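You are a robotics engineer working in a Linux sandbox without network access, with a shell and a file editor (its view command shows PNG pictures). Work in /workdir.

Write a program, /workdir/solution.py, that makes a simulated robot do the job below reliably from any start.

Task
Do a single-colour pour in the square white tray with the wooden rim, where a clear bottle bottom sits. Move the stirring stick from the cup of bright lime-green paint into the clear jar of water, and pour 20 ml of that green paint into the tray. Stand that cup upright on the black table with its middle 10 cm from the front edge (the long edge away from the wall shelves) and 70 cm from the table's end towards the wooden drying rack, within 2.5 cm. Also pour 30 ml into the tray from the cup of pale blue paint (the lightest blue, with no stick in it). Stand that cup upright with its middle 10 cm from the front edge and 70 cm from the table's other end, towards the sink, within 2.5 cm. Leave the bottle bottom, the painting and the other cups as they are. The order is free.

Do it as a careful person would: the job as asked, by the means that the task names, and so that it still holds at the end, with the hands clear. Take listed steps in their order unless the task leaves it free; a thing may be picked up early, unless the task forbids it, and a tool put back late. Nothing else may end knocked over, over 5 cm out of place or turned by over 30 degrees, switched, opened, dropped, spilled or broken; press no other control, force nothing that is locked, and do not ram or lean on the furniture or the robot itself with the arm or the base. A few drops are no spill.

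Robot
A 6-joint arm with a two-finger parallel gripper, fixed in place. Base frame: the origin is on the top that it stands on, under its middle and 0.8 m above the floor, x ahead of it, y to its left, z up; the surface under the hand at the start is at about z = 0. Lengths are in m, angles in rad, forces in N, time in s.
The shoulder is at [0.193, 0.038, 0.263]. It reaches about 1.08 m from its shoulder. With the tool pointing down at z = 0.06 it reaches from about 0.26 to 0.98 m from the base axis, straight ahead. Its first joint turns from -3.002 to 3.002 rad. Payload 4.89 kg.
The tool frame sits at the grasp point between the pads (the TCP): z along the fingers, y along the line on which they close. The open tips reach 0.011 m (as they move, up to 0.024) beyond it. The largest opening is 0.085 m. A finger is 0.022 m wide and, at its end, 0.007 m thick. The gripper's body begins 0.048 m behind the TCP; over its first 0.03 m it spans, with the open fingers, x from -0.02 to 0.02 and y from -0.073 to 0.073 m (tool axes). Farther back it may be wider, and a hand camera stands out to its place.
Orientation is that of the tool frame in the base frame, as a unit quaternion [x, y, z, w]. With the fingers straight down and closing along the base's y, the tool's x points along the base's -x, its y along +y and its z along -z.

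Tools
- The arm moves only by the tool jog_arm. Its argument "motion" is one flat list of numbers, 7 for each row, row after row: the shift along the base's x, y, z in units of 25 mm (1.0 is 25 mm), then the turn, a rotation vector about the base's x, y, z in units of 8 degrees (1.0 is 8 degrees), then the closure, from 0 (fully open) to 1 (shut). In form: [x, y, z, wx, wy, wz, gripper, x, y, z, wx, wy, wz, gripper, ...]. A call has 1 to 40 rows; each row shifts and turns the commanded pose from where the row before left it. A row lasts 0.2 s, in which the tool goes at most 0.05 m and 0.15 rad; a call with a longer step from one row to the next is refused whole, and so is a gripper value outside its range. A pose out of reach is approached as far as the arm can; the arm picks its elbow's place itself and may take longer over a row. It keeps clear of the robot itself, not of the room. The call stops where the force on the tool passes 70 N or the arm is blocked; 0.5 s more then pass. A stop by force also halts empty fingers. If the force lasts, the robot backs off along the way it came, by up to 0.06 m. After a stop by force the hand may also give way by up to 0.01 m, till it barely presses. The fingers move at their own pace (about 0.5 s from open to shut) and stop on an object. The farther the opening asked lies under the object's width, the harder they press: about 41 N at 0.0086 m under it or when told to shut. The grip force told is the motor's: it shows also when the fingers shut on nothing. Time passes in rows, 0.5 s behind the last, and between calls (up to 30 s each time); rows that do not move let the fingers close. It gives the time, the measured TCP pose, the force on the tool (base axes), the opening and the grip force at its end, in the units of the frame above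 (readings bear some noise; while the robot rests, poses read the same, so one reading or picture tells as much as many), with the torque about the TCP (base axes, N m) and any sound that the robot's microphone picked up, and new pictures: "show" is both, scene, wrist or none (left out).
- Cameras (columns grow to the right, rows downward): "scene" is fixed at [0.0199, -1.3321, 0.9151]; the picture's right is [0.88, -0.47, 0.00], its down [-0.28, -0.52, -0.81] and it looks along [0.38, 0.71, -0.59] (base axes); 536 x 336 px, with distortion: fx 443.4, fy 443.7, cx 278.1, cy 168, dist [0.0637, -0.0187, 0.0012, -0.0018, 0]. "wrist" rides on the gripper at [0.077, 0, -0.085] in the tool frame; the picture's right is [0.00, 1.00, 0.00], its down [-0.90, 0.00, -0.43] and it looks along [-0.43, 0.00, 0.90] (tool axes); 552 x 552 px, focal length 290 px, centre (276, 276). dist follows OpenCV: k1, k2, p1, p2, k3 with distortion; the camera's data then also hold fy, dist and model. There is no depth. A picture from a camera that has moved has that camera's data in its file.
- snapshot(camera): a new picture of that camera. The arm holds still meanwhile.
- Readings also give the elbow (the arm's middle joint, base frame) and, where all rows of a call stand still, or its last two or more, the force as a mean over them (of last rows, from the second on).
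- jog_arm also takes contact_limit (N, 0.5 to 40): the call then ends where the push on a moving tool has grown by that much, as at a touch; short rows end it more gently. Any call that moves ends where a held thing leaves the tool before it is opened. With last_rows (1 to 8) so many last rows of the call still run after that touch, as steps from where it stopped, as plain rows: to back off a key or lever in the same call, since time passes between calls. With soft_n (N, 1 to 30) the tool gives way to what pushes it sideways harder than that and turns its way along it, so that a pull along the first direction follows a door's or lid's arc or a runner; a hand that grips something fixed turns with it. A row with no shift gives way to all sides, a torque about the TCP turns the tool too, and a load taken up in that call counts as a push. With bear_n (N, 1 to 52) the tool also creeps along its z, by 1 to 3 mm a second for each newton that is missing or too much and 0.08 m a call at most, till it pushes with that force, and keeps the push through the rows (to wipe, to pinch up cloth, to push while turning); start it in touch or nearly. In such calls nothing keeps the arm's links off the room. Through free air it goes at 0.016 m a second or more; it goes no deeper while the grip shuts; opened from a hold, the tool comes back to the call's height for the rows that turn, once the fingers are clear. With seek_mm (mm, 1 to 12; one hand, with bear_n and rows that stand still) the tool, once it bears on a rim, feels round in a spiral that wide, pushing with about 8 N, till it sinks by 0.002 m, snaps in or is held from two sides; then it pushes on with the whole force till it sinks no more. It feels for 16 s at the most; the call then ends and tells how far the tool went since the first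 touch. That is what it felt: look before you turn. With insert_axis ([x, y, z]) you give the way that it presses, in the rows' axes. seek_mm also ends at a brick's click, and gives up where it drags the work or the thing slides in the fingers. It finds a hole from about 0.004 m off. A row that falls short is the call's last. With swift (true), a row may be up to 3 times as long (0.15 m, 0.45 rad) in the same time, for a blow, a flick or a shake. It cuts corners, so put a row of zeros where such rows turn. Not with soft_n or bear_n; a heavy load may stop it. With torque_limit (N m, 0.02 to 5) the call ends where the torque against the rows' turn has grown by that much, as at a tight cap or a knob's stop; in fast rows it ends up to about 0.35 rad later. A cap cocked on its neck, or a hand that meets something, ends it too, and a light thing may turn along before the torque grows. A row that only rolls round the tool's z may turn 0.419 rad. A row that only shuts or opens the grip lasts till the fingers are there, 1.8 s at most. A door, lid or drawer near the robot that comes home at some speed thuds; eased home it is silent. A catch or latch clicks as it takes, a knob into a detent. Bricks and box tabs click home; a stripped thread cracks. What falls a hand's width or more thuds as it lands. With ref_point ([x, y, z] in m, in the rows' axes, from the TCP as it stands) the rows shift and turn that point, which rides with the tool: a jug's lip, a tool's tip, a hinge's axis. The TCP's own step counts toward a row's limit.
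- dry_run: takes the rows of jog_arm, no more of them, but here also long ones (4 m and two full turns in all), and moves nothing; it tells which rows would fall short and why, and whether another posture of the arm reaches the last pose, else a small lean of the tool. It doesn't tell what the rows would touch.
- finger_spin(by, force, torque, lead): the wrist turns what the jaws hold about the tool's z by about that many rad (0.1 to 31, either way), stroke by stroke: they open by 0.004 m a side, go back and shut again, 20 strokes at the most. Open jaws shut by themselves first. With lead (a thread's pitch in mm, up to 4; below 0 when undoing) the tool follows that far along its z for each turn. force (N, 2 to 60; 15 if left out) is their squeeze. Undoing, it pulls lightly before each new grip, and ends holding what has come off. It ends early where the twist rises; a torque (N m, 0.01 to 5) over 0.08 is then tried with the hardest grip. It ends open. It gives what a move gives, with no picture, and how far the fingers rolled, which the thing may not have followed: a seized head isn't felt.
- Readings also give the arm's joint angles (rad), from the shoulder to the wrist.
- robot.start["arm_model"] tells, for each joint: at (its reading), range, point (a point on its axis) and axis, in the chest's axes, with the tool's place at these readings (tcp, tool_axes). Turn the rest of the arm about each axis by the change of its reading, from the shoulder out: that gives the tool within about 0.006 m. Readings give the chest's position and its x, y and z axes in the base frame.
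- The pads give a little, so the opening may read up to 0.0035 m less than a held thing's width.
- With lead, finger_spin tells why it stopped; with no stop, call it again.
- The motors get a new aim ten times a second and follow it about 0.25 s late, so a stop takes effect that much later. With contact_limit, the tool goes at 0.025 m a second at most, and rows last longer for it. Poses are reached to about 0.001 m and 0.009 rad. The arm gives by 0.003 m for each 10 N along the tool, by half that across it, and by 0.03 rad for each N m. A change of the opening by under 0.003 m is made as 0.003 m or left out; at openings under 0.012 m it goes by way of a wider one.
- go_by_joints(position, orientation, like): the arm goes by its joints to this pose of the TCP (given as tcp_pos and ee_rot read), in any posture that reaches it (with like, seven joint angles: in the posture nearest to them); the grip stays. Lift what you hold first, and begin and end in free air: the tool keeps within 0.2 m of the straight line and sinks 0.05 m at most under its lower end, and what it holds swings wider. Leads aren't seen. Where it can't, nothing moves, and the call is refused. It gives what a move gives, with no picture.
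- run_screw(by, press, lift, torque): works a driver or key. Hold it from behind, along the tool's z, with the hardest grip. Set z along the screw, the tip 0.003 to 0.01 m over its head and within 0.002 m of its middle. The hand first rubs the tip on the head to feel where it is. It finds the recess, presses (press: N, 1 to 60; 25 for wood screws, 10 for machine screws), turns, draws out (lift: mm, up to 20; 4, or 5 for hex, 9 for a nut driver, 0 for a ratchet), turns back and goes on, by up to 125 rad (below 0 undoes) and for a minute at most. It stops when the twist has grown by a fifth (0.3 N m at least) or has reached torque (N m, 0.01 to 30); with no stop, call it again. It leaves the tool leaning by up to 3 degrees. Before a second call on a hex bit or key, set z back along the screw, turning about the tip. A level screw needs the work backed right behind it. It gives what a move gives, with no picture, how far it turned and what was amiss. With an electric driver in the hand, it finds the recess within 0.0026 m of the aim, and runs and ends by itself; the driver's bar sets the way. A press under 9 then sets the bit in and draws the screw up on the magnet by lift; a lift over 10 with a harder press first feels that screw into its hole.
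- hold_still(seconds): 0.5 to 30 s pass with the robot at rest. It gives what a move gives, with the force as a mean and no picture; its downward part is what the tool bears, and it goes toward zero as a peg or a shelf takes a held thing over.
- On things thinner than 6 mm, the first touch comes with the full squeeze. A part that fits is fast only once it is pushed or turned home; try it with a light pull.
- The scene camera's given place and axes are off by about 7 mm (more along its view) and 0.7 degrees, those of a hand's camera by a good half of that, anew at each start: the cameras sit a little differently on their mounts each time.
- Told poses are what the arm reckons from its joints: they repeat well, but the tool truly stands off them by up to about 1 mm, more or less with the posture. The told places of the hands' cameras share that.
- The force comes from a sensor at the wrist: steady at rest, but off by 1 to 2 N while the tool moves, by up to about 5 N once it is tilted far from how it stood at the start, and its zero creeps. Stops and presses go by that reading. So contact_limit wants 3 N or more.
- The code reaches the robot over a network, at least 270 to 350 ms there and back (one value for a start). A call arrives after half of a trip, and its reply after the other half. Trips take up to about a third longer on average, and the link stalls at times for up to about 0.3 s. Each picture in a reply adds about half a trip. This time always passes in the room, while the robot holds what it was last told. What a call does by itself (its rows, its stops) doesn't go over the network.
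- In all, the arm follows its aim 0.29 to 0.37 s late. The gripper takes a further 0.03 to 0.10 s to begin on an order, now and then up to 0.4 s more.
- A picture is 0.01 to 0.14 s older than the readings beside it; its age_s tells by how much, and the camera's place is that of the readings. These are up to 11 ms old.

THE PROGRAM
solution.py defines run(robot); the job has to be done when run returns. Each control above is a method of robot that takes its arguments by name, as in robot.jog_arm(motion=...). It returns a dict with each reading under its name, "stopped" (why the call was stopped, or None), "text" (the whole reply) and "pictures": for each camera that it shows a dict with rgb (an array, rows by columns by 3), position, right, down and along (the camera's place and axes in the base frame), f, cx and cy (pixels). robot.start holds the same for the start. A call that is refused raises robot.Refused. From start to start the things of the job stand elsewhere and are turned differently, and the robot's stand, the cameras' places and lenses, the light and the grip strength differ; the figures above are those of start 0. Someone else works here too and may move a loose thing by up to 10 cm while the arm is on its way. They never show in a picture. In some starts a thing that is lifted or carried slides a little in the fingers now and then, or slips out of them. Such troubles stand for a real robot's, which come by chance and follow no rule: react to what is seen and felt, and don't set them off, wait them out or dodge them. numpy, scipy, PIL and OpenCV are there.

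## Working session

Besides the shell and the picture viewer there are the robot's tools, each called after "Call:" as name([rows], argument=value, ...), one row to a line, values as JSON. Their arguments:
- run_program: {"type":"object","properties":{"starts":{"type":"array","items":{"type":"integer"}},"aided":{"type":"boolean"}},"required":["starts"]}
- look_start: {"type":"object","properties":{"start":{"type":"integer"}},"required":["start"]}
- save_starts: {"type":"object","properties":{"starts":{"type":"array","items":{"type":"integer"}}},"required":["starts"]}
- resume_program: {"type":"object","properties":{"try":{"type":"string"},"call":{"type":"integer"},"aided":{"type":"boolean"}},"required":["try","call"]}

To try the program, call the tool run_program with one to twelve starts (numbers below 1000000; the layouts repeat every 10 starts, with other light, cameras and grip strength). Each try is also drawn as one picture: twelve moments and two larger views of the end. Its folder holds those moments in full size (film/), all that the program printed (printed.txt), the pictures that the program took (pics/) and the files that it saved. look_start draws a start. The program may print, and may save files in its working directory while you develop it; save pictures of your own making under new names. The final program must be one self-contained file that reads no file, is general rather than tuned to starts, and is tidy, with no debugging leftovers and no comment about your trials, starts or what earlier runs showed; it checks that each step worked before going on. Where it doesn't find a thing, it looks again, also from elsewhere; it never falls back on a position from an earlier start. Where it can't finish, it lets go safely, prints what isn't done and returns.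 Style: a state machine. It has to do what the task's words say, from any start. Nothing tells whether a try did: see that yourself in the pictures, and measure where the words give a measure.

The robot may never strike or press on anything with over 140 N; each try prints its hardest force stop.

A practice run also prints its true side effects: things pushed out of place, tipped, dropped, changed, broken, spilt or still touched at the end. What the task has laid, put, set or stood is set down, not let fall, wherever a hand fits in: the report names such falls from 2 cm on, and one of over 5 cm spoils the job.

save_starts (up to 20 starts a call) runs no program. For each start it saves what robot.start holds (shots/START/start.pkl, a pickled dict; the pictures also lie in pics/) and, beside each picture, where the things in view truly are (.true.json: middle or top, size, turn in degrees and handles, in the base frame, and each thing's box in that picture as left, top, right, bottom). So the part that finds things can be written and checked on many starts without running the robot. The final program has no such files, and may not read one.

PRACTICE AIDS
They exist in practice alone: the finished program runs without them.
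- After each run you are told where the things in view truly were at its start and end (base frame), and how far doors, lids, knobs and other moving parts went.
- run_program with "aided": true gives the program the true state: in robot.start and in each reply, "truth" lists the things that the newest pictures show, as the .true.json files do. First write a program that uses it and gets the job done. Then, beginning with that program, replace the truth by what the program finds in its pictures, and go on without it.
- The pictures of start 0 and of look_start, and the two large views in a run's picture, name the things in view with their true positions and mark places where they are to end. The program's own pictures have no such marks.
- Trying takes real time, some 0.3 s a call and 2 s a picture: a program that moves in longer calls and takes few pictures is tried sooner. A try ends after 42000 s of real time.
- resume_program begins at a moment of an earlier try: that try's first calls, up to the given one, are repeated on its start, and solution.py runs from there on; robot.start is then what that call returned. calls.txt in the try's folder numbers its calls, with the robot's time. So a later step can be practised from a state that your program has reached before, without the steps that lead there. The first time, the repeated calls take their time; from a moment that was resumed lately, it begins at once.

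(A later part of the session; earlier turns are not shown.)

```bash
cd /workdir; ls; ls dev runs; cat dev/p1_core.py
```

```text
dev
pics
runs
shots
solution.py
start0
dev:
__pycache__
lens.pkl
lib.py
logsheet.py
mont.py
ov.py
p1_core.py
p2_vision.py
ring0.py
ring1.py
sheet.py
t_cups.py
t_table.py
truth.py

runs:
002_start1
003_start1
004_start1
005_start1
006_start1
007_start1
008_start0
008_start9
009_start11
009_start19
009_start2
009_start3
009_start4
009_start5
009_start6
009_start7
009_start8
"""Paint pour: stick into the jar, measured pours into the tray, cups to their places.

Lengths are in m, angles in rad and volumes in ml. Poses are 4 x 4 matrices in the base frame.
"""
from dataclasses import dataclass

import cv2
import numpy as np
from scipy.ndimage import gaussian_filter1d, map_coordinates, maximum_filter
from scipy.optimize import brentq, least_squares
from scipy.spatial.transform import Rotation

DEG = np.pi / 180
UP = np.array([0.0, 0.0, 1.0])

# What the job asks for.
GREEN_ML, BLUE_ML = 20.0, 30.0
FROM_FRONT, FROM_END, PLACE_TOLERANCE = 0.10, 0.70, 0.025

# Sizes of the things.
CUP_HEIGHT, CUP_FOOT = 0.080, 0.024
RIM_INNER, RIM_MIDDLE, RIM_OUTER = 0.033, 0.034, 0.035
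JAR_RADIUS, JAR_HEIGHT, JAR_FLOOR = 0.042, 0.100, 0.004
STICK_LENGTH, STICK_WIDTH = 0.114, 0.010
TRAY_HALF, TRAY_HEIGHT, TRAY_FLOOR = 0.110, 0.022, 0.006
BOTTLE_RADIUS, BOTTLE_TOP = 0.050, 0.052
TABLE_LENGTH, TABLE_WIDTH = 1.9, 1.0

# The hand.
FULL_GAP = 0.085
CAMERA_PLACE = np.array([0.077, 0.0, -0.085])
CAMERA_AXES = Rotation.from_euler("ZX", [90, -25.5], degrees=True).as_matrix()
TRAVEL_HEIGHT = 0.22


class Trouble(Exception):
    """A step did not work; the state machine decides what follows."""


# ---------------------------------------------------------------- geometry

def unit(v):
    v = np.asarray(v, float)
    return v / np.linalg.norm(v, axis=-1, keepdims=True)


def heading(angle):
    """Level unit vectors at these angles from the base's x."""
    angle = np.asarray(angle, float)
    return np.stack([np.cos(angle), np.sin(angle), np.zeros_like(angle)], -1)


def azimuth(v):
    return np.arctan2(v[..., 1], v[..., 0])


def wrap(angle):
    return (angle + np.pi) % (2 * np.pi) - np.pi


def at_height(point, z):
    return np.array([point[0], point[1], z])


def flat_distance(a, b):
    return float(np.hypot(a[0] - b[0], a[1] - b[1]))


def turn(rotation_vector):
    return Rotation.from_rotvec(rotation_vector).as_matrix()


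def turn_between(a, b):
    """The rotation vector that takes pose a's axes to pose b's."""
    return Rotation.from_matrix(b[:3, :3] @ a[:3, :3].T).as_rotvec()


def axis_turns(axis, angles):
    return turn(np.multiply.outer(angles, np.eye(3)[axis]))


def make_pose(position, axes):
    pose = np.eye(4)
    pose[:3, :3], pose[:3, 3] = axes, position
    return pose


def shifted(pose, offset):
    return make_pose(pose[:3, 3] + offset, pose[:3, :3])


def turned_about(pose, point, rotation_vector):
    spin = turn(rotation_vector)
    return make_pose(point + spin @ (pose[:3, 3] - point), spin @ pose[:3, :3])


def apply(pose, points):
    return np.asarray(points) @ pose[:3, :3].T + pose[:3, 3]


def tool_axes(yaw, pitch):
    """Fingers point along yaw and down by pitch, close level, and the camera is on top."""
    z = heading(yaw) * np.cos(pitch) - UP * np.sin(pitch)
    x = heading(yaw) * np.sin(pitch) + UP * np.cos(pitch)
    return np.column_stack([x, np.cross(z, x), z])


def straight(a, b, step=0.02, step_turn=0.08):
    """Poses from a to b on a straight line, both ends included."""
    shift, spin = b[:3, 3] - a[:3, 3], turn_between(a, b)
    count = int(np.ceil(max(np.linalg.norm(shift) / step, np.linalg.norm(spin) / step_turn, 1)))
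    return [make_pose(a[:3, 3] + t * shift, turn(t * spin) @ a[:3, :3])
            for t in np.linspace(0, 1, count + 1)]


def timed_rows(path, step, step_turn):
    """One pose for each row of motion along a path, easing in and out."""
    legs = list(zip(path, path[1:]))
    spins = [turn_between(a, b) for a, b in legs]
    spans = [max(np.linalg.norm(b[:3, 3] - a[:3, 3]) / step, np.linalg.norm(spin) / step_turn, 1e-6)
             for (a, b), spin in zip(legs, spins)]
    marks = np.concatenate([[0], np.cumsum(spans)])
    for count in range(1, 10000):
        rows = np.arange(count)
        pace = np.minimum(1, np.minimum(rows + 1, count - rows) / 3)
        if pace.sum() >= marks[-1]:
            break
    poses = []
    for mark in np.cumsum(pace) * marks[-1] / pace.sum():
        i = min(np.searchsorted(marks, mark) - 1, len(legs) - 1)
        (a, b), t = legs[i], (mark - marks[i]) / spans[i]
        poses.append(make_pose(a[:3, 3] + t * (b[:3, 3] - a[:3, 3]), turn(t * spins[i]) @ a[:3, :3]))
    return poses


# ---------------------------------------------------------------- the arm's shape

def tip_reach(gap):
    """How far the fingertips stand beyond the TCP at this opening."""
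    return float(np.interp(gap, [0, 0.025, 0.045, 0.065, FULL_GAP], [0.024, 0.0235, 0.0215, 0.017, 0.011]))


def hand_spheres(gap):
    """The fingers, their links, the gripper's body and the camera as (x, y, z, radius) in tool axes."""
    tip, half = tip_reach(gap), gap / 2
    spheres = [(0, 0, -0.068, 0.020), (0, 0, -0.105, 0.042), (0, 0, -0.14, 0.042),
               (0.082, 0, -0.096, 0.036), (0.05, 0, -0.125, 0.025)]
    for side in (-1, 1):
        for x in (-0.0075, 0, 0.0075):
            spheres += [(x, side * (half + 0.0035), tip - back, 0.0042) for back in (0.0035, 0.012, 0.022)]
            spheres.append((x, side * (half + 0.007), tip - 0.034, 0.008))
        spheres += [(0, side * (half + 0.011), tip - 0.055, 0.017),
                    (0, side * (half + 0.011), tip - 0.078, 0.022),
                    (0, side * 0.03, -0.09, 0.025)]
    return np.array(spheres)


class Kinematics:
    """Closed-form kinematics of the six joints, with the elbow up and the wrist unflipped."""

    TOOL_DOWN = np.diag([-1.0, 1.0, -1.0])
    FIRST_JOINT_LIMIT = 1.7

    def __init__(self, start):
        model = start["arm_model"]
        self.used = [i for i, axis in enumerate(model["axis"]) if np.any(axis)]
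        points = np.array(model["point"])[self.used]
        side = np.array(model["axis"][self.used[1]])
        links = np.diff(points, axis=0)
        in_plane = np.linalg.norm(links - np.outer(links @ side, side), axis=1)
        self.origin = points[0] + start["chest position"]
        self.upper, self.fore = in_plane[1], in_plane[2]
        self.shoulder_offset = links[0] @ side
        self.offset = (points[4] - points[0]) @ side
        flange = np.array(model["tcp"]) - points[4]
        self.tool = flange @ model["axis"][self.used[5]]
        self.wrist = np.sqrt(flange @ flange - self.tool ** 2)
        limits = np.array(model["range"])[self.used]
        self.low, self.high = limits[:, 0] + 0.05, limits[:, 1] - 0.05
        self.low[0], self.high[0] = -self.FIRST_JOINT_LIMIT, self.FIRST_JOINT_LIMIT
        self.low[2], self.low[4] = 0.25, 0.35
        self.high[4] = np.pi - 0.35

    def _links(self, q):
        """The elbow, the three wrist points and the poses for rows of joint angles."""
        out, side = heading(q[:, 0]), heading(q[:, 0] + np.pi / 2)

        def lean(angle):
            return out * np.sin(angle)[:, None] + UP * np.cos(angle)[:, None]

        bend = q[:, 1] + q[:, 2] - q[:, 3]
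        elbow = self.origin + self.upper * lean(q[:, 1])
        first = elbow + self.fore * lean(q[:, 1] + q[:, 2])
        second = first + self.offset * side
        third = second + self.wrist * lean(bend + np.pi / 2)
        poses = np.tile(np.eye(4), (len(q), 1, 1))
        poses[:, :3, :3] = (axis_turns(2, q[:, 0]) @ axis_turns(1, bend) @ axis_turns(0, np.pi / 2 - q[:, 4])
                            @ self.TOOL_DOWN @ axis_turns(2, q[:, 5]))
        poses[:, :3, 3] = third + self.tool * poses[:, :3, 2]
        return elbow, first, second, third, poses

    def poses(self, q):
        return self._links(np.atleast_2d(q))[-1]

    def joints(self, poses):
        """Joint angles for each pose; rows that are out of reach or range are NaN."""
        poses = np.reshape(poses, (-1, 4, 4))
        axes = poses[:, :3, :3]
        centre = poses[:, :3, 3] - self.tool * axes[:, :, 2] - self.origin
        with np.errstate(invalid="ignore"):
            radius = np.maximum(np.hypot(centre[:, 0], centre[:, 1]), self.offset)
            q0 = azimuth(centre) - np.arcsin(self.offset / radius)
            local = axis_turns(2, -q0) @ axes
            q4 = np.arccos(np.clip(local[:, 1, 2], -1, 1))
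            bend = np.arctan2(-local[:, 0, 2], -local[:, 2, 2])
            unrolled = axis_turns(1, bend) @ axis_turns(0, np.pi / 2 - q4) @ self.TOOL_DOWN
            roll = unrolled.transpose(0, 2, 1) @ local
            q5 = np.arctan2(roll[:, 1, 0], roll[:, 0, 0])
            x = np.sum(centre * heading(q0), 1) - self.wrist * np.cos(bend)
            z = centre[:, 2] + self.wrist * np.sin(bend)
            q2 = np.arccos((x * x + z * z - self.upper ** 2 - self.fore ** 2) / (2 * self.upper * self.fore))
            q1 = np.arctan2(x, z) - np.arctan2(self.fore * np.sin(q2), self.upper + self.fore * np.cos(q2))
            q3 = (q1 + q2 - bend - self.low[3]) % (2 * np.pi) + self.low[3]
            q = np.column_stack([q0, q1, q2, q3, q4, q5])
            q[~np.all((q >= self.low) & (q <= self.high), 1)] = np.nan
        return q

    def spheres(self, q):
        """The arm's links as spheres: (centres, radii) of the wrist, and of the long links."""
        elbow, first, second, third, poses = self._links(q)
        side, along = heading(q[:, 0] + np.pi / 2), poses[:, :3, 2]
        across = (third - second) / self.wrist
        wrist = [first - 0.02 * side, first + 0.06 * side, second - 0.02 * across, second + 0.04 * across,
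                 third - 0.02 * along, third + 0.03 * along, third + 0.075 * along]
        shoulder = self.origin + self.shoulder_offset * side
        upper_end = elbow + self.shoulder_offset * side
        long = [elbow + t * (first - elbow) for t in np.linspace(0, 0.9, 8)]
        long += [shoulder + t * (upper_end - shoulder) for t in np.linspace(0, 1, 7)]
        return ((np.stack(wrist, 1), np.full(len(wrist), 0.048)),
                (np.stack(long, 1), np.array([0.06, 0.05] + [0.045] * 6 + [0.065] * 7)))


@dataclass
class Table:
    """The table top: its front corner at the rack's end, the way to the sink's end, and its length."""
    corner: np.ndarray
    along: np.ndarray
    length: float

    @property
    def inward(self):
        return np.cross(UP, self.along)

    def point(self, from_rack_end, from_front):
        return self.corner + from_rack_end * self.along + from_front * self.inward


class Room:
    """What the arm must keep off: upright cylinders for the things, and zones for all else."""

    CLUTTER_HEIGHT = 0.035      # the painting, the tray and other flat things
    ARM_FLOOR = 0.10            # the arm's links stay above this anywhere
    BACK_STRIP = 0.72           # bottles and shelves stand beyond this distance from the front edge
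    STAND = (0.0, 0.0, 0.24, 0.34)

    def __init__(self, kinematics, cylinders=(), table=None):
        self.kinematics, self.table = kinematics, table
        self.cylinders = np.array([self.STAND, *cylinders], float)

    def _gaps(self, centres, radii, floor):
        x, y, radius, top = self.cylinders.T
        beside = np.hypot(centres[..., 0, None] - x, centres[..., 1, None] - y) - radius
        above = centres[..., 2, None] - top
        outside = np.hypot(np.maximum(beside, 0), np.maximum(above, 0))
        gaps = (outside + np.minimum(np.maximum(beside, above), 0)).min(-1)
        gaps = np.minimum(gaps, centres[..., 2] - floor)
        if self.table is not None:
            gaps = np.minimum(gaps, self.BACK_STRIP - (centres - self.table.corner) @ self.table.inward)
        return (gaps - radii).min()

    def clearance(self, path, tool, floor=CLUTTER_HEIGHT):
        """The least gap along a path for the arm and these tool spheres; -1 if it can't be followed."""
        path = np.reshape(path, (-1, 4, 4))
        q = self.kinematics.joints(path)
        if np.isnan(q).any() or (len(q) > 1 and np.abs(np.diff(q, axis=0)).max() > 0.6):
            return -1.0
        centres = np.einsum("nij,mj->nmi", path[:, :3, :3], tool[:, :3]) + path[:, None, :3, 3]
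        wrist, (long, long_radii) = self.kinematics.spheres(q)
        to_arm = np.linalg.norm(centres[:, :, None] - long[:, None], axis=-1) - tool[:, 3, None] - long_radii
        return float(min(self._gaps(centres, tool[:, 3], floor), self._gaps(*wrist, self.ARM_FLOOR),
                         self._gaps(long[:, :8], long_radii[:8], self.ARM_FLOOR), to_arm.min() - 0.02))


# ---------------------------------------------------------------- moving

class Arm:
    """Sends paths to the robot and keeps track of the pose that it was told to take."""

    def __init__(self, robot):
        self.robot, self.reading = robot, robot.start
        self.kinematics = Kinematics(robot.start)
        self.aim, self.closure = self.pose, 0.0

    @property
    def pose(self):
        return make_pose(self.reading["tcp_pos"], Rotation.from_quat(self.reading["ee_rot"]).as_matrix())

    @property
    def joints(self):
        return np.array(self.reading["joint angles"])[self.kinematics.used]

    @property
    def gap(self):
        return self.reading["finger_gap"]

    @property
    def squeeze(self):
        return self.reading["grasp_force"]

    def jog(self, poses, **options):
        """One row to each pose. Returns why the robot stopped early, or None."""
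        for first in range(0, len(poses), 40):
            motion = []
            for pose in poses[first:first + 40]:
                motion += [*(pose[:3, 3] - self.aim[:3, 3]) / 0.025,
                           *turn_between(self.aim, pose) / (8 * DEG), self.closure]
                self.aim = pose
            try:
                self.reading = self.robot.jog_arm(motion=[float(x) for x in motion], **options)
            except self.robot.Refused as refusal:
                self.aim = self.pose
                raise Trouble(f"a move was refused: {refusal}") from refusal
            miss, miss_turn = self.pose[:3, 3] - self.aim[:3, 3], turn_between(self.aim, self.pose)
            if self.reading["stopped"] or np.linalg.norm(miss) > 0.008 or np.linalg.norm(miss_turn) > 0.05:
                self.aim = self.pose
                return self.reading["stopped"] or "the arm fell short"
            self.aim = make_pose(self.aim[:3, 3] + 0.2 * miss, turn(0.2 * miss_turn) @ self.aim[:3, :3])
        return None

    def follow(self, path, step=0.04, step_turn=0.12):
        stopped = self.jog(timed_rows([self.aim, *path], step, step_turn))
        if stopped:
            raise Trouble(f"a move ended early: {stopped}")

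    def touch(self, pose, force):
        """Creeps towards a pose till the push grows by this force; tells whether it did."""
        return self.jog(timed_rows([self.aim, pose], 0.0015, 0.02), contact_limit=force) is not None

    def set_gap(self, gap):
        self.closure = float(np.interp(gap, [0, 0.025, 0.042, 0.060, 0.068, FULL_GAP],
                                       [1, 0.7, 0.5, 0.3, 0.2, 0]))
        self.jog([self.aim])

    def wait(self, seconds):
        self.reading = self.robot.hold_still(seconds=seconds)

    def route(self, goal, room, tool, margin=0.015):
        """A clear path to a pose through joint space, by way of higher poses if need be, or None."""
        for height in (0.0, TRAVEL_HEIGHT, TRAVEL_HEIGHT + 0.12):
            start, end = (shifted(p, UP * max(0, height - p[2, 3])) for p in (self.aim, goal))
            q = self.kinematics.joints([start, end])
            if np.isnan(q).any():
                continue
            swing = list(self.kinematics.poses(np.linspace(q[0], q[1], 2 + int(np.abs(q[1] - q[0]).max() / 0.04))))
            rise, fall = straight(self.aim, start), straight(end, goal)
            if (room.clearance(swing, tool) >= margin and room.clearance(fall, tool) >= 0
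                    and not np.isnan(self.kinematics.joints(rise)).any()):
                return rise + swing + fall
        return None

    def viewpoint(self, place, target, room, roll_from=None):
        """The easiest tool pose that has the camera at this place and the target above the fingers."""
        sight = unit(target - place)
        level = unit(np.cross(sight, UP + [1e-3, 0, 0]))
        upright = np.column_stack([level, np.cross(sight, level), sight])
        poses = []
        for roll in np.arange(0, 360, 15) * DEG:
            axes = upright @ turn([0, 0, roll]) @ turn([-12 * DEG, 0, 0]) @ CAMERA_AXES.T
            poses.append(make_pose(place - axes @ CAMERA_PLACE, axes))
        q = self.kinematics.joints(poses)
        wanted = self.joints if roll_from is None else np.append(self.joints[:5], roll_from)
        effort = np.nan_to_num(np.abs(q - wanted) @ [1, 1, 1, 1, 1, 0.7], nan=np.inf)
        tool = hand_spheres(self.gap)
        for i in np.argsort(effort)[:np.isfinite(effort).sum()]:
            if room.clearance([poses[i]], tool) >= 0.025:
                return poses[i]
        return None
```

```bash
cd /workdir; cat dev/p2_vision.py
```

```text
from p1_core import *  # dev


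# ---------------------------------------------------------------- pictures

class Lens:
    """The hand camera's error on its mount: a shift and a turn in its own axes."""

    def __init__(self):
        self.error = np.zeros(6)


class View:
    """A picture of the hand camera, with the fingers masked out."""

    def __init__(self, picture, lens, gap=FULL_GAP):
        self.rgb = picture["rgb"].astype(np.float32)
        self.lens, self.focal = lens, picture["f"]
        self.centre = np.array([picture["cx"], picture["cy"]]) - 0.5
        self.told_place = np.array(picture["position"], float)
        self.told_axes = Rotation.from_matrix(
            np.column_stack([picture["right"], picture["down"], picture["along"]])).as_matrix()
        self.brightness = np.log(self.rgb.mean(2) + 25)
        self.open = self._unhidden(gap)

    def _unhidden(self, gap):
        mask = np.ones(self.rgb.shape[:2], np.uint8)
        tip, half = tip_reach(gap), gap / 2
        boxes = [[(x, y, z) for x in (-0.02, 0.02) for y in (-0.05, 0.05) for z in (-0.052, -0.06)]]
        for side in (-1, 1):
            for rings in (((tip, 0.011, 0, 0.007), (tip - 0.037, 0.011, 0, 0.012)),
                          ((tip - 0.033, 0.016, 0, 0.022), (-0.06, 0.02, -0.01, 0.06))):
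                boxes.append([(x, side * (half + y), z) for z, width, *ys in rings
                              for x in (-width, width) for y in ys])
        for box in boxes:
            local = (np.array(box) - CAMERA_PLACE) @ CAMERA_AXES
            corners = self.centre + self.focal * local[:, :2] / local[:, 2:]
            cv2.fillConvexPoly(mask, cv2.convexHull(corners.astype(np.int32)), 0)
        return cv2.erode(mask, np.ones((21, 21), np.uint8)).astype(np.float32)

    @property
    def place(self):
        return self.told_place + self.told_axes @ self.lens.error[:3]

    @property
    def axes(self):
        return self.told_axes @ turn(self.lens.error[3:])

    def pixels(self, points):
        local = (points - self.place) @ self.axes
        return self.centre + self.focal * local[..., :2] / np.maximum(local[..., 2:], 1e-3)

    def rays(self, pixels):
        flat = (pixels - self.centre) / self.focal
        return np.concatenate([flat, np.ones_like(flat[..., :1])], -1) @ self.axes.T

    def on_level(self, pixels, z):
        """Where these pixels' rays meet the level plane at height z."""
        rays = self.rays(pixels)
        return self.place + rays * (z - self.place[2]) / np.minimum(rays[..., 2:], -1e-3)

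    def pixel_size(self, point):
        return np.linalg.norm(point - self.place) / self.focal

    def sample(self, image, points):
        """An image of this view's size, read at a 2D array of points in the room."""
        pixels = np.clip(self.pixels(points), -1e4, 1e4).astype(np.float32)
        return cv2.remap(image, pixels[..., 0], pixels[..., 1], cv2.INTER_LINEAR)

    def shows(self, point, radius):
        return self.sample(self.open, point + radius * circle(24)[None]).mean() > 0.85


def circle(count):
    return heading(np.arange(count) * 2 * np.pi / count)


def hue_and_saturation(rgb):
    hsv = cv2.cvtColor(np.asarray(rgb, np.float32).reshape(1, -1, 3), cv2.COLOR_RGB2HSV)
    return hsv[0, :, 0].reshape(rgb.shape[:-1]), hsv[0, :, 1].reshape(rgb.shape[:-1])


def soft_band(x, low, high, edge):
    """1 between low and high, falling to 0 over the edge's width outside."""
    return np.clip(np.minimum(x - low, high - x) / edge + 1, 0, 1)


def woodness(rgb):
    hue, saturation = hue_and_saturation(rgb)
    return (soft_band(hue, 24, 52, 10) * soft_band(saturation, 0.22, 0.62, 0.08)
            * soft_band(rgb.max(-1), 90, 256, 30)).astype(np.float32)


class Grid:
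    """A square of level cells round a place, to which pictures are rectified."""

    def __init__(self, middle, half, cell):
        steps = np.arange(-half, half + cell / 2, cell)
        x, y = np.meshgrid(middle[0] + steps, middle[1] + steps)
        self.points, self.cell = np.stack([x, y, np.zeros_like(x)], -1), cell

    def rectify(self, view, image, z):
        return view.sample(image, self.points + UP * z)

    def offsets(self, reach):
        steps = np.arange(-int(reach / self.cell), int(reach / self.cell) + 1) * self.cell
        return np.meshgrid(steps, steps)

    def peaks(self, score, least, apart):
        """Local maxima as (score, point), the best first."""
        tops = (score >= maximum_filter(score, int(2 * apart / self.cell) + 1)) & (score > least)
        found = []
        for i in np.argsort(-score[tops]):
            point = self.points[tops][i]
            if all(flat_distance(point, other) > apart for _, other in found):
                found.append((float(score[tops][i]), point))
        return found


def ring_evidence(view, grid, z, radius):
    """For each cell: how well the picture's edges follow a level circle round it, and how much shows."""
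    image = cv2.GaussianBlur(grid.rectify(view, view.brightness, z), (0, 0), 0.6)
    shown = cv2.erode(grid.rectify(view, view.open, z), np.ones((5, 5), np.uint8))
    gx, gy = cv2.Sobel(image, cv2.CV_32F, 1, 0) / 8, cv2.Sobel(image, cv2.CV_32F, 0, 1) / 8
    norm = shown / (gx * gx + gy * gy + 0.03 ** 2)
    x, y = grid.offsets(radius + 4 * grid.cell)
    ring = np.exp(-0.5 * ((np.hypot(x, y) - radius) / (0.7 * grid.cell)) ** 2)
    ring, angle = ring / ring.sum(), np.arctan2(y, x)
    score = (cv2.filter2D((gx * gx - gy * gy) * norm, -1, ring * np.cos(2 * angle))
             + cv2.filter2D(2 * gx * gy * norm, -1, ring * np.sin(2 * angle)))
    return score, cv2.filter2D(shown, -1, ring, borderType=cv2.BORDER_CONSTANT)


def pooled_evidence(views, grid, z, radius, slack):
    """Ring evidence averaged over the views that show each cell well; each may be off by the slack."""
    total, weight = 0, 0
    for view in views:
        score, shown = ring_evidence(view, grid, z, radius)
        offset = grid.points + UP * z - view.place
        distance = np.linalg.norm(offset, axis=-1)
        trust = (shown > 0.8) * soft_band(-offset[..., 2] / distance, 0.7, 1, 0.25) * (0.5 / distance) ** 2
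        total = total + trust * maximum_filter(score, 2 * round(slack / grid.cell) + 1)
        weight = weight + trust
    return total / (weight + 0.15)


# ---------------------------------------------------------------- cups

@dataclass
class Cup:
    place: np.ndarray
    hue: float
    saturation: float


def rim_pixels(view, place):
    """Pixels on the bright line of the rim of a cup that stands near this place."""
    centre, spokes = at_height(place, CUP_HEIGHT), circle(48)
    width = max(0.001, 0.8 * view.pixel_size(centre))
    radii = RIM_MIDDLE + width * np.linspace(-8, 8, 65)
    points = centre + radii[:, None, None] * spokes
    white = gaussian_filter1d(view.sample(view.rgb.min(2), points), 2.5, axis=0)
    ridge = white[8:-8] - np.maximum(white[:-16], white[16:])
    best = ridge[8:-8].argmax(0) + 8
    columns = np.arange(len(spokes))
    good = (ridge[best, columns] > 15) & (view.sample(view.open, points).min(0) > 0.5)
    return view.pixels(points[best + 8, columns][good])


def rim_misfit(view, pixels, place):
    """How far, in pixels, these rim pixels lie off the rim of a cup at this place."""
    points = view.on_level(pixels, CUP_HEIGHT)
    return (np.hypot(*(points[:, :2] - place[:2]).T) - RIM_MIDDLE) / view.pixel_size(at_height(place, CUP_HEIGHT))


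def fit_rim(view, place):
    """A cup's place as one view has it, with the rim's pixels; None if no rim shows there."""
    centre = at_height(place, CUP_HEIGHT)
    if not view.shows(centre, RIM_OUTER):
        return None
    grid = Grid(place, 0.055, max(0.001, 0.7 * view.pixel_size(centre)))
    score = ring_evidence(view, grid, CUP_HEIGHT, RIM_MIDDLE)[0]
    score[np.linalg.norm(grid.points - at_height(place, 0), axis=-1) > 0.012] = -1
    place = rough = grid.points.reshape(-1, 3)[score.argmax()]
    for _ in range(2):
        pixels = rim_pixels(view, place)
        if len(pixels) < 16:
            break
        fit = least_squares(lambda xy: rim_misfit(view, pixels, xy), place[:2], loss="cauchy", f_scale=0.4)
        place = at_height(fit.x, 0)
        pixels = pixels[np.abs(fit.fun) < max(1.0, 0.001 / view.pixel_size(centre))]
    if len(pixels) >= 18:
        return place, pixels
    return (rough, np.empty((0, 2))) if score.max() > 0.55 else None


def inside_colour(view, place):
    """The colour inside a cup, leaving out what glare has bleached."""
    radii = np.linspace(0.012, 0.028, 6)[:, None, None]
    inside = view.sample(view.rgb, at_height(place, CUP_HEIGHT) + radii * circle(36)).reshape(-1, 3)
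    saturation = hue_and_saturation(inside)[1]
    return np.median(inside[saturation >= 0.6 * np.percentile(saturation, 80)], axis=0)


def find_cups(views, middle, half):
    """The upright cups that these views show round a place."""
    grid = Grid(middle, half, 0.002)
    cups = []
    for _, place in grid.peaks(pooled_evidence(views, grid, CUP_HEIGHT, RIM_MIDDLE, 0.004), 0.4, 0.055):
        fits = [(view, fit[0]) for view in views if (fit := fit_rim(view, place))]
        if fits:
            weights = [view.pixel_size(spot) ** -3 for view, spot in fits]
            colour = np.average([inside_colour(view, spot) for view, spot in fits], axis=0, weights=weights)
            hue, saturation = hue_and_saturation(colour)
            cups.append(Cup(np.average([spot for _, spot in fits], axis=0, weights=weights),
                            float(hue), float(saturation)))
    return cups


def calibrate(lens, views, places):
    """Finds the camera's error on its mount, so that all views agree on where the cups stand."""
    sightings = [(i, view, fit[1]) for i, place in enumerate(places) for view in views
                 if (fit := fit_rim(view, place))]

    def misfit(x):
        lens.error = x[:6] / 1000
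        spots = x[6:].reshape(-1, 2) / 1000
        rims = [rim_misfit(view, pixels, spots[i]) for i, view, pixels in sightings]
        return np.concatenate([*rims, x[:3] / 3, x[3:6] / 6, (spots - np.array(places)[:, :2]).ravel()])

    guess = np.concatenate([lens.error, np.array(places)[:, :2].ravel()]) * 1000
    lens.error = least_squares(misfit, guess, loss="soft_l1", f_scale=0.7).x[:6] / 1000


# ---------------------------------------------------------------- the tray, the jar and the table

@dataclass
class Tray:
    place: np.ndarray
    yaw: float

    def corners(self, reach):
        return [self.place + reach * heading(self.yaw + (45 + 90 * i) * DEG) for i in range(4)]


def find_tray(views, middle, half):
    """The square wooden rim with a light floor inside it, or None."""
    grid = Grid(middle, half, 0.003)
    wood, light, shown = 0, 0, 0.02
    for view in views:
        trust = grid.rectify(view, view.open, TRAY_HEIGHT)
        wood = wood + trust * grid.rectify(view, woodness(view.rgb), TRAY_HEIGHT)
        light = light + trust * grid.rectify(view, soft_band(view.rgb.max(2), 130, 256, 50), TRAY_HEIGHT)
        shown = shown + trust
    wood, light = (wood / shown).astype(np.float32), (light / shown).astype(np.float32)
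    x, y = grid.offsets(1.6 * TRAY_HALF)
    best = (0.45, None)
    for yaw in np.arange(0, 90, 3) * DEG:
        out = np.maximum(np.abs(x * np.cos(yaw) + y * np.sin(yaw)), np.abs(y * np.cos(yaw) - x * np.sin(yaw)))
        rim, floor = soft_band(out, TRAY_HALF - 0.008, TRAY_HALF - 0.002, 0.003), 1.0 * (out < TRAY_HALF - 0.03)
        score = (cv2.filter2D(wood, -1, rim / rim.sum() - floor / floor.sum())
                 * cv2.filter2D(light, -1, floor / floor.sum()))
        if score.max() > best[0]:
            best = (score.max(), Tray(grid.points.reshape(-1, 3)[score.argmax()], yaw))
    return best[1]


def find_jars(views, middle, half, cups, slack=0.002):
    """Places, the likeliest first, where the jar's rim and the edge of its water show together."""
    grid = Grid(middle, half, 0.002)
    water = np.max([pooled_evidence(views, grid, z, JAR_RADIUS - 0.004, slack)
                    for z in np.arange(0.044, 0.07, 0.006)], axis=0)
    score = 0.6 * water + 0.4 * pooled_evidence(views, grid, JAR_HEIGHT, JAR_RADIUS - 0.001, slack)
    for cup in cups:
        if cup.saturation > 0.25:
            score[np.linalg.norm(grid.points - cup.place, axis=-1) < 0.06] = 0
    return grid.peaks(score, 0.2, 0.05)


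def cloth_edges(view):
    """Points where the black cloth meets something lighter: place, outward direction and blur in m."""
    smooth = cv2.GaussianBlur(view.brightness, (0, 0), 1.0)
    gx, gy = cv2.Sobel(smooth, cv2.CV_32F, 1, 0) / 8, cv2.Sobel(smooth, cv2.CV_32F, 0, 1) / 8
    slope = np.hypot(gx, gy)
    rows, columns = np.nonzero((slope > 0.04) & (view.open > 0))
    pixels = np.column_stack([columns, rows]).astype(np.float32)
    normal = unit(np.column_stack([gx[rows, columns], gy[rows, columns]])).astype(np.float32)

    def beside(image, distance):
        spots = np.clip(pixels + distance * normal, 0, np.array(image.shape[::-1]) - 1.001)
        return map_coordinates(image, spots.T[::-1], order=1)

    before, here, after = (beside(slope, d) for d in (-1, 0, 1))
    dark, light = beside(smooth, -4), np.minimum(beside(smooth, 4), beside(smooth, 8))
    good = (here > before) & (here >= after) & (dark < np.log(110)) & (light - dark > 0.2)
    pixels = (pixels + normal * (0.5 * (before - after) / (before - 2 * here + after - 1e-9))[:, None])[good]
    normal = normal[good]
    points = view.on_level(pixels, 0)
    tangent = unit(view.on_level(pixels + normal[:, ::-1] * [1, -1], 0) - points)
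    across = view.on_level(pixels + normal, 0) - points
    across -= tangent * np.sum(across * tangent, 1, keepdims=True)
    near = np.linalg.norm(points - view.place, axis=1) < 1.8
    return points[near], azimuth(across[near]), np.linalg.norm(across[near], axis=1)


class Outline:
    """The cloth's edges in some views, in which the table's four sides are sought."""

    BIN = 0.004

    def __init__(self, views):
        self.points, self.outward, self.blur = (np.concatenate(part) for part in zip(*map(cloth_edges, views)))

    def _facing(self, angle):
        return np.abs(wrap(self.outward - angle)) < 9 * DEG

    def opposite_sides(self, angle, apart, inside, within=True):
        """The best pair of edges about this far apart round some points: votes and their two offsets."""
        bins = np.arange(-2.2, 2.2, self.BIN)
        offsets = self.points @ heading(angle)
        high, low = (gaussian_filter1d(np.histogram(offsets[self._facing(side) & within], bins)[0] * 1.0, 1)
                     for side in (angle, angle + np.pi))
        middles, held = bins[:-1] + self.BIN / 2, np.array(inside) @ heading(angle)
        low[(middles > held.min() - 0.05) | (middles + apart < held.max() + 0.05)] = -1e9
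        span, play = round(apart / self.BIN), round(0.03 / self.BIN)
        votes = np.sqrt(np.maximum(low[:-span], 0)) + np.sqrt(maximum_filter(high, 2 * play + 1)[span:])
        i = np.where(low[:-span] < 0, -1, votes).argmax()
        j = i + span - play + high[i + span - play:i + span + play + 1].argmax()
        return (low[i], high[j]), (middles[i], middles[j])

    def fit_side(self, angle, offset, may_turn, within=True):
        """Refines one side, given by its outward angle and offset: these two and its number of points."""
        for band in (0.012, 0.006):
            near = (self._facing(angle) & within
                    & (np.abs(self.points @ heading(angle) - offset) < band + self.blur))
            if near.sum() < 25:
                break
            fit = least_squares(
                lambda x: (self.points[near] @ heading(angle + may_turn * x[0]) - x[1]) / (self.blur[near] + 0.001),
                [0, offset], loss="cauchy", f_scale=0.5)
            angle, offset = angle + may_turn * fit.x[0], fit.x[1]
        return angle, offset, int(near.sum())

    def front_edge(self, tray, inside):
        """The long side on whose half the tray lies: its outward angle and its offset, or None."""
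        def strength(angle):
            return np.sqrt(np.maximum(self.opposite_sides(angle, TABLE_WIDTH, inside)[0], 0)).sum()

        angle = max(np.arange(0, 180, 0.5) * DEG, key=strength)
        low, high = self.opposite_sides(angle, TABLE_WIDTH, inside)[1]
        if tray.place @ heading(angle) < (low + high) / 2:
            angle, high = angle + np.pi, -low
        angle, offset, count = self.fit_side(angle, high, may_turn=True)
        return (angle, offset) if count >= 150 else None

    def table(self, front, inside):
        """The table behind this front edge, or None. Facing the wall, the rack is left and the sink right."""
        angle, offset = front
        depth = offset - self.points @ heading(angle)
        within = (depth > 0) & (depth < TABLE_WIDTH)
        to_sink = angle + np.pi / 2
        low, high = self.opposite_sides(to_sink, TABLE_LENGTH, inside, within)[1]
        _, rack_end, rack_count = self.fit_side(to_sink + np.pi, -low, False, within)
        _, sink_end, sink_count = self.fit_side(to_sink, high, False, within)
        if min(rack_count, sink_count) < 25:
            return None
        return Table(offset * heading(angle) - rack_end * heading(to_sink), heading(to_sink), rack_end + sink_end)
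```

```bash
cd /workdir; cat dev/truth.py dev/t_cups.py dev/t_table.py dev/logsheet.py; cat solution.py
```

```text
import json,numpy as np,glob
def layout(start):
    "true things for a start number (dev only), filled in from the table frame"
    th={}
    for s in (start%10,start%10+10):
        for c in ('scene','wrist'):
            for t in json.load(open(f'/workdir/shots/{s}/pics/000_{c}.true.json'))['things']: th[t['name']]=t
    T=th['painting table']; a=np.radians(T['yaw']); u=np.array([np.cos(a),np.sin(a),0]); v=np.array([-u[1],u[0],0]); c=np.array(T['centre'])*[1,1,0]
    u0=np.array([1,-1,0])/2**.5; v0=np.array([1,1,0])/2**.5
    def m(x,y): d=np.array([x-0.778,y+0.283,0]); return c+(d@u0)*u+(d@v0)*v
    out={k:m(*p) for k,p in dict(green=(.563,-.076),pale=(.924,-.4515),blue=(.911,-.54),aqua=(.9,-.623),teal=(.996,-.51),white=(1.031,-.418),turq=(.375,.007),navy=(.329,.117),tray=(.552,-.509)).items()}
    out['jar']=np.array(th['rinse water jar']['centre'])*[1,1,0]
    out.update(c=c,u=u,v=v,yaw=a,stick_az=a+np.radians(-15),gg=c-.25*u-.4*v,gb=c+.25*u-.4*v)
    return out
def which(start):
    "layout number from a robot.start with truth"
    for s in range(10):
        L=layout(s); T={t['name']:t for t in start['truth']}
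        if np.linalg.norm(L['c'][:2]-T['painting table']['centre'][:2])<.003 and ('rinse water jar' not in T or np.linalg.norm(L['jar'][:2]-T['rinse water jar']['centre'][:2])<.003): return L
import sys,glob,pickle,time;sys.path.insert(0,'/workdir/dev')
from p2_vision import *
import truth
np.set_printoptions(precision=1,suppress=True,linewidth=200)
def data():
    for f in sorted(glob.glob('/workdir/runs/00[89]_start*/log.pkl')):
        d=pickle.load(open(f,'rb')); s=int(f.split('start')[1].split('/')[0]); d['L']=truth.layout(s); d['s']=s
        d['lens']=Lens(); d['V']=[View(e['pic'],d['lens']) for e in d['log']]; d['tags']=[e['tag'] for e in d['log']]
        yield d
names='green pale blue aqua teal white turq navy'.split()
if __name__=='__main__':
  err={}
  for d in data():
    L,V,lens=d['L'],d['V'],d['lens']; t=time.time()
    cups=find_cups(V[:3],np.array([0.6,-0.25]),0.7)
    calibrate(lens,V[:5],[c.place for c in cups]); e1=lens.error*1000
    cups=find_cups(V[:3],np.array([0.6,-0.25]),0.7)
    out=[]
    for c in cups:
        n=min(names,key=lambda k:flat_distance(L[k],c.place)); e=flat_distance(L[n],c.place)
        out.append(f"{n}:{e*1000:.1f},h{c.hue:.0f},s{c.saturation:.2f}" if e<0.02 else f"?({(c.place-L['c'])@L['u']:.2f},{(c.place-L['c'])@L['v']:.2f},s{c.saturation:.2f})")
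    t=time.time()-t
    calibrate(lens,V,[c.place for c in cups]); err[d['s']]=lens.error
    print(d['s'],f'{t:.1f}s',e1,lens.error*1000,'\n   ',' '.join(sorted(out,reverse=True)))
    print('    close',[(fit_rim(v,L[t])[0]-L[t])[:2]*1000 for v,t in zip(V,d['tags']) if t in names and fit_rim(v,L[t])])
  pickle.dump(err,open('/workdir/dev/lens.pkl','wb'))
  v=V[0]; cv2.imwrite('/workdir/pics/a.png',(v.rgb[:,:,::-1]*(0.4+0.6*v.open[...,None])+(1-v.open[...,None])*[0,0,70]).astype(np.uint8)[250:])
import sys;sys.path.insert(0,'/workdir/dev')
from t_cups import *
for d in data():
    L,V,lens=d['L'],d['V'],d['lens']; t=time.time(); mid=np.array([0.6,-0.25])
    cups=find_cups(V[:3],mid,0.7)
    calibrate(lens,V[:3],[c.place for c in cups])
    tray=find_tray(V[:3],mid,0.7); inside=[np.zeros(3),tray.place]
    f0=Outline(V[:3]).front_edge(tray,inside)
    calibrate(lens,V[:5],[c.place for c in cups]); cups=find_cups(V[:5],mid,0.7)
    O=Outline(V[:5]); f=O.front_edge(tray,inside); T=O.table(f,inside)
    print(d['s'],f'{time.time()-t:.1f}s tray',(tray.place-L['tray'])[:2]*1000,round(tray.yaw/DEG),'front',f0 and round(wrap(f0[0]-L['yaw']+np.pi/2)/DEG,2),round(wrap(f[0]-L['yaw']+np.pi/2)/DEG,2),end=' ')
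    if T: print('len',round(T.length,4),'goal err',[(np.array([e@L['u'],e@L['v']])*1000).tolist().__repr__()[:0]+str(np.array([e@L['u'],e@L['v']])*1000) for e in (T.point(.7,.1)-L['gg'],T.point(T.length-.7,.1)-L['gb'])], [O.fit_side(a,o,False)[2] for a,o in ((f[0]-np.pi/2,-T.corner@T.along),(f[0]+np.pi/2,T.corner@T.along+T.length))])
    else: print('no table')
    J=find_jars(V[:5],mid,0.7,cups,0.004)[:3]
    print('     jar',[(round(s,2),round(flat_distance(p,L['jar'])*1000)) for s,p in J],'single',[[(round(s,2),round(flat_distance(p,L['jar'])*1000)) for s,p in find_jars([v],L['jar'],0.2,cups)[:2]] for v,t in zip(V,d['tags']) if t=='jar'])
import sys,pickle,cv2,numpy as np
sys.path.insert(0,'/workdir/dev')
from sheet import sheet
def load(run):
    L=pickle.load(open(f'/workdir/runs/{run}/log.pkl','rb'))
    return L['log'] if isinstance(L,dict) else L
def ls(run,idx,cols,sc,crop=None,out='pics/a.png'):
    ims=[]
    for r in ([run] if isinstance(run,str) else run):
      L=load(r)
      for i in (idx or range(len(L))):
        e=L[i]; im=e['pic']['rgb'][:,:,::-1].copy()
        if crop: im=im[crop[1]:crop[3],crop[0]:crop[2]].copy()
        cv2.putText(im,f"{i} {e['tag']}",(5,22),0,0.8,(0,0,255),2); ims.append(im)
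    sheet(ims,cols,out,sc)
import sys,pickle
sys.path.insert(0,'/workdir/dev')
from p1_core import *
import truth
def run(robot):
    L=truth.which(robot.start)
    arm=Arm(robot); log=[]
    blind=Room(arm.kinematics,[(0,0,3,0.18)])
    table=Table(L['c']-.95*L['u']-.5*L['v'],L['u'],1.9)
    room=Room(arm.kinematics,[(*L[k][:2],0.047,0.115) for k in 'green pale blue aqua teal white turq navy jar'.split()],table)
    def look(place,target,room,tag,roll=None):
        p=arm.viewpoint(np.array(place),np.array(target),room,roll)
        r=None if p is None else arm.route(p,room,hand_spheres(0.085))
        if r is None: print('cannot',tag,p is None); return False
        arm.follow(r); s=robot.snapshot(camera='wrist')
        log.append(dict(tag=tag,cam='wrist',pic=s['pictures']['wrist'],truth=s['truth'],pose=arm.pose,q=arm.joints)); return True
    sc=robot.start['pictures']['scene']; C=sc['position']-sc['along']*sc['position'][2]/sc['along'][2]; a=azimuth(C)
    look(0.42*heading(a+28*DEG)+0.62*UP,0.58*heading(a+22*DEG),blind,'o1',0.7)
    look(0.62*heading(a)+0.58*UP,0.8*heading(a),blind,'o2',0)
    look(0.42*heading(a-28*DEG)+0.62*UP,0.58*heading(a-22*DEG),blind,'o3',-0.7)
    for e,sgn in ((0,1),(1.9,-1)):
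        target=table.point(e,0.5); c=[]
        for u in np.arange(0.3,1.6,0.05):
            p=table.point(e+sgn*u,0.5)
            if 0.38<np.linalg.norm(p)<0.75 and look(p+0.6*UP,target,room,f'e{e}'): break
    for k,z in (('jar',0.06),('green',0.08),('pale',0.08)):
        n=0
        for az in (180,75,-75,120,-120,150,-150):
            if n<3 and look(L[k]+0.09*heading(azimuth(L[k])+az*DEG)+0.27*UP,L[k]+z*UP,room,k): n+=1
    pickle.dump(dict(log=log,L=L,start=robot.start),open('log.pkl','wb'))
    print(arm.reading['time'])
```

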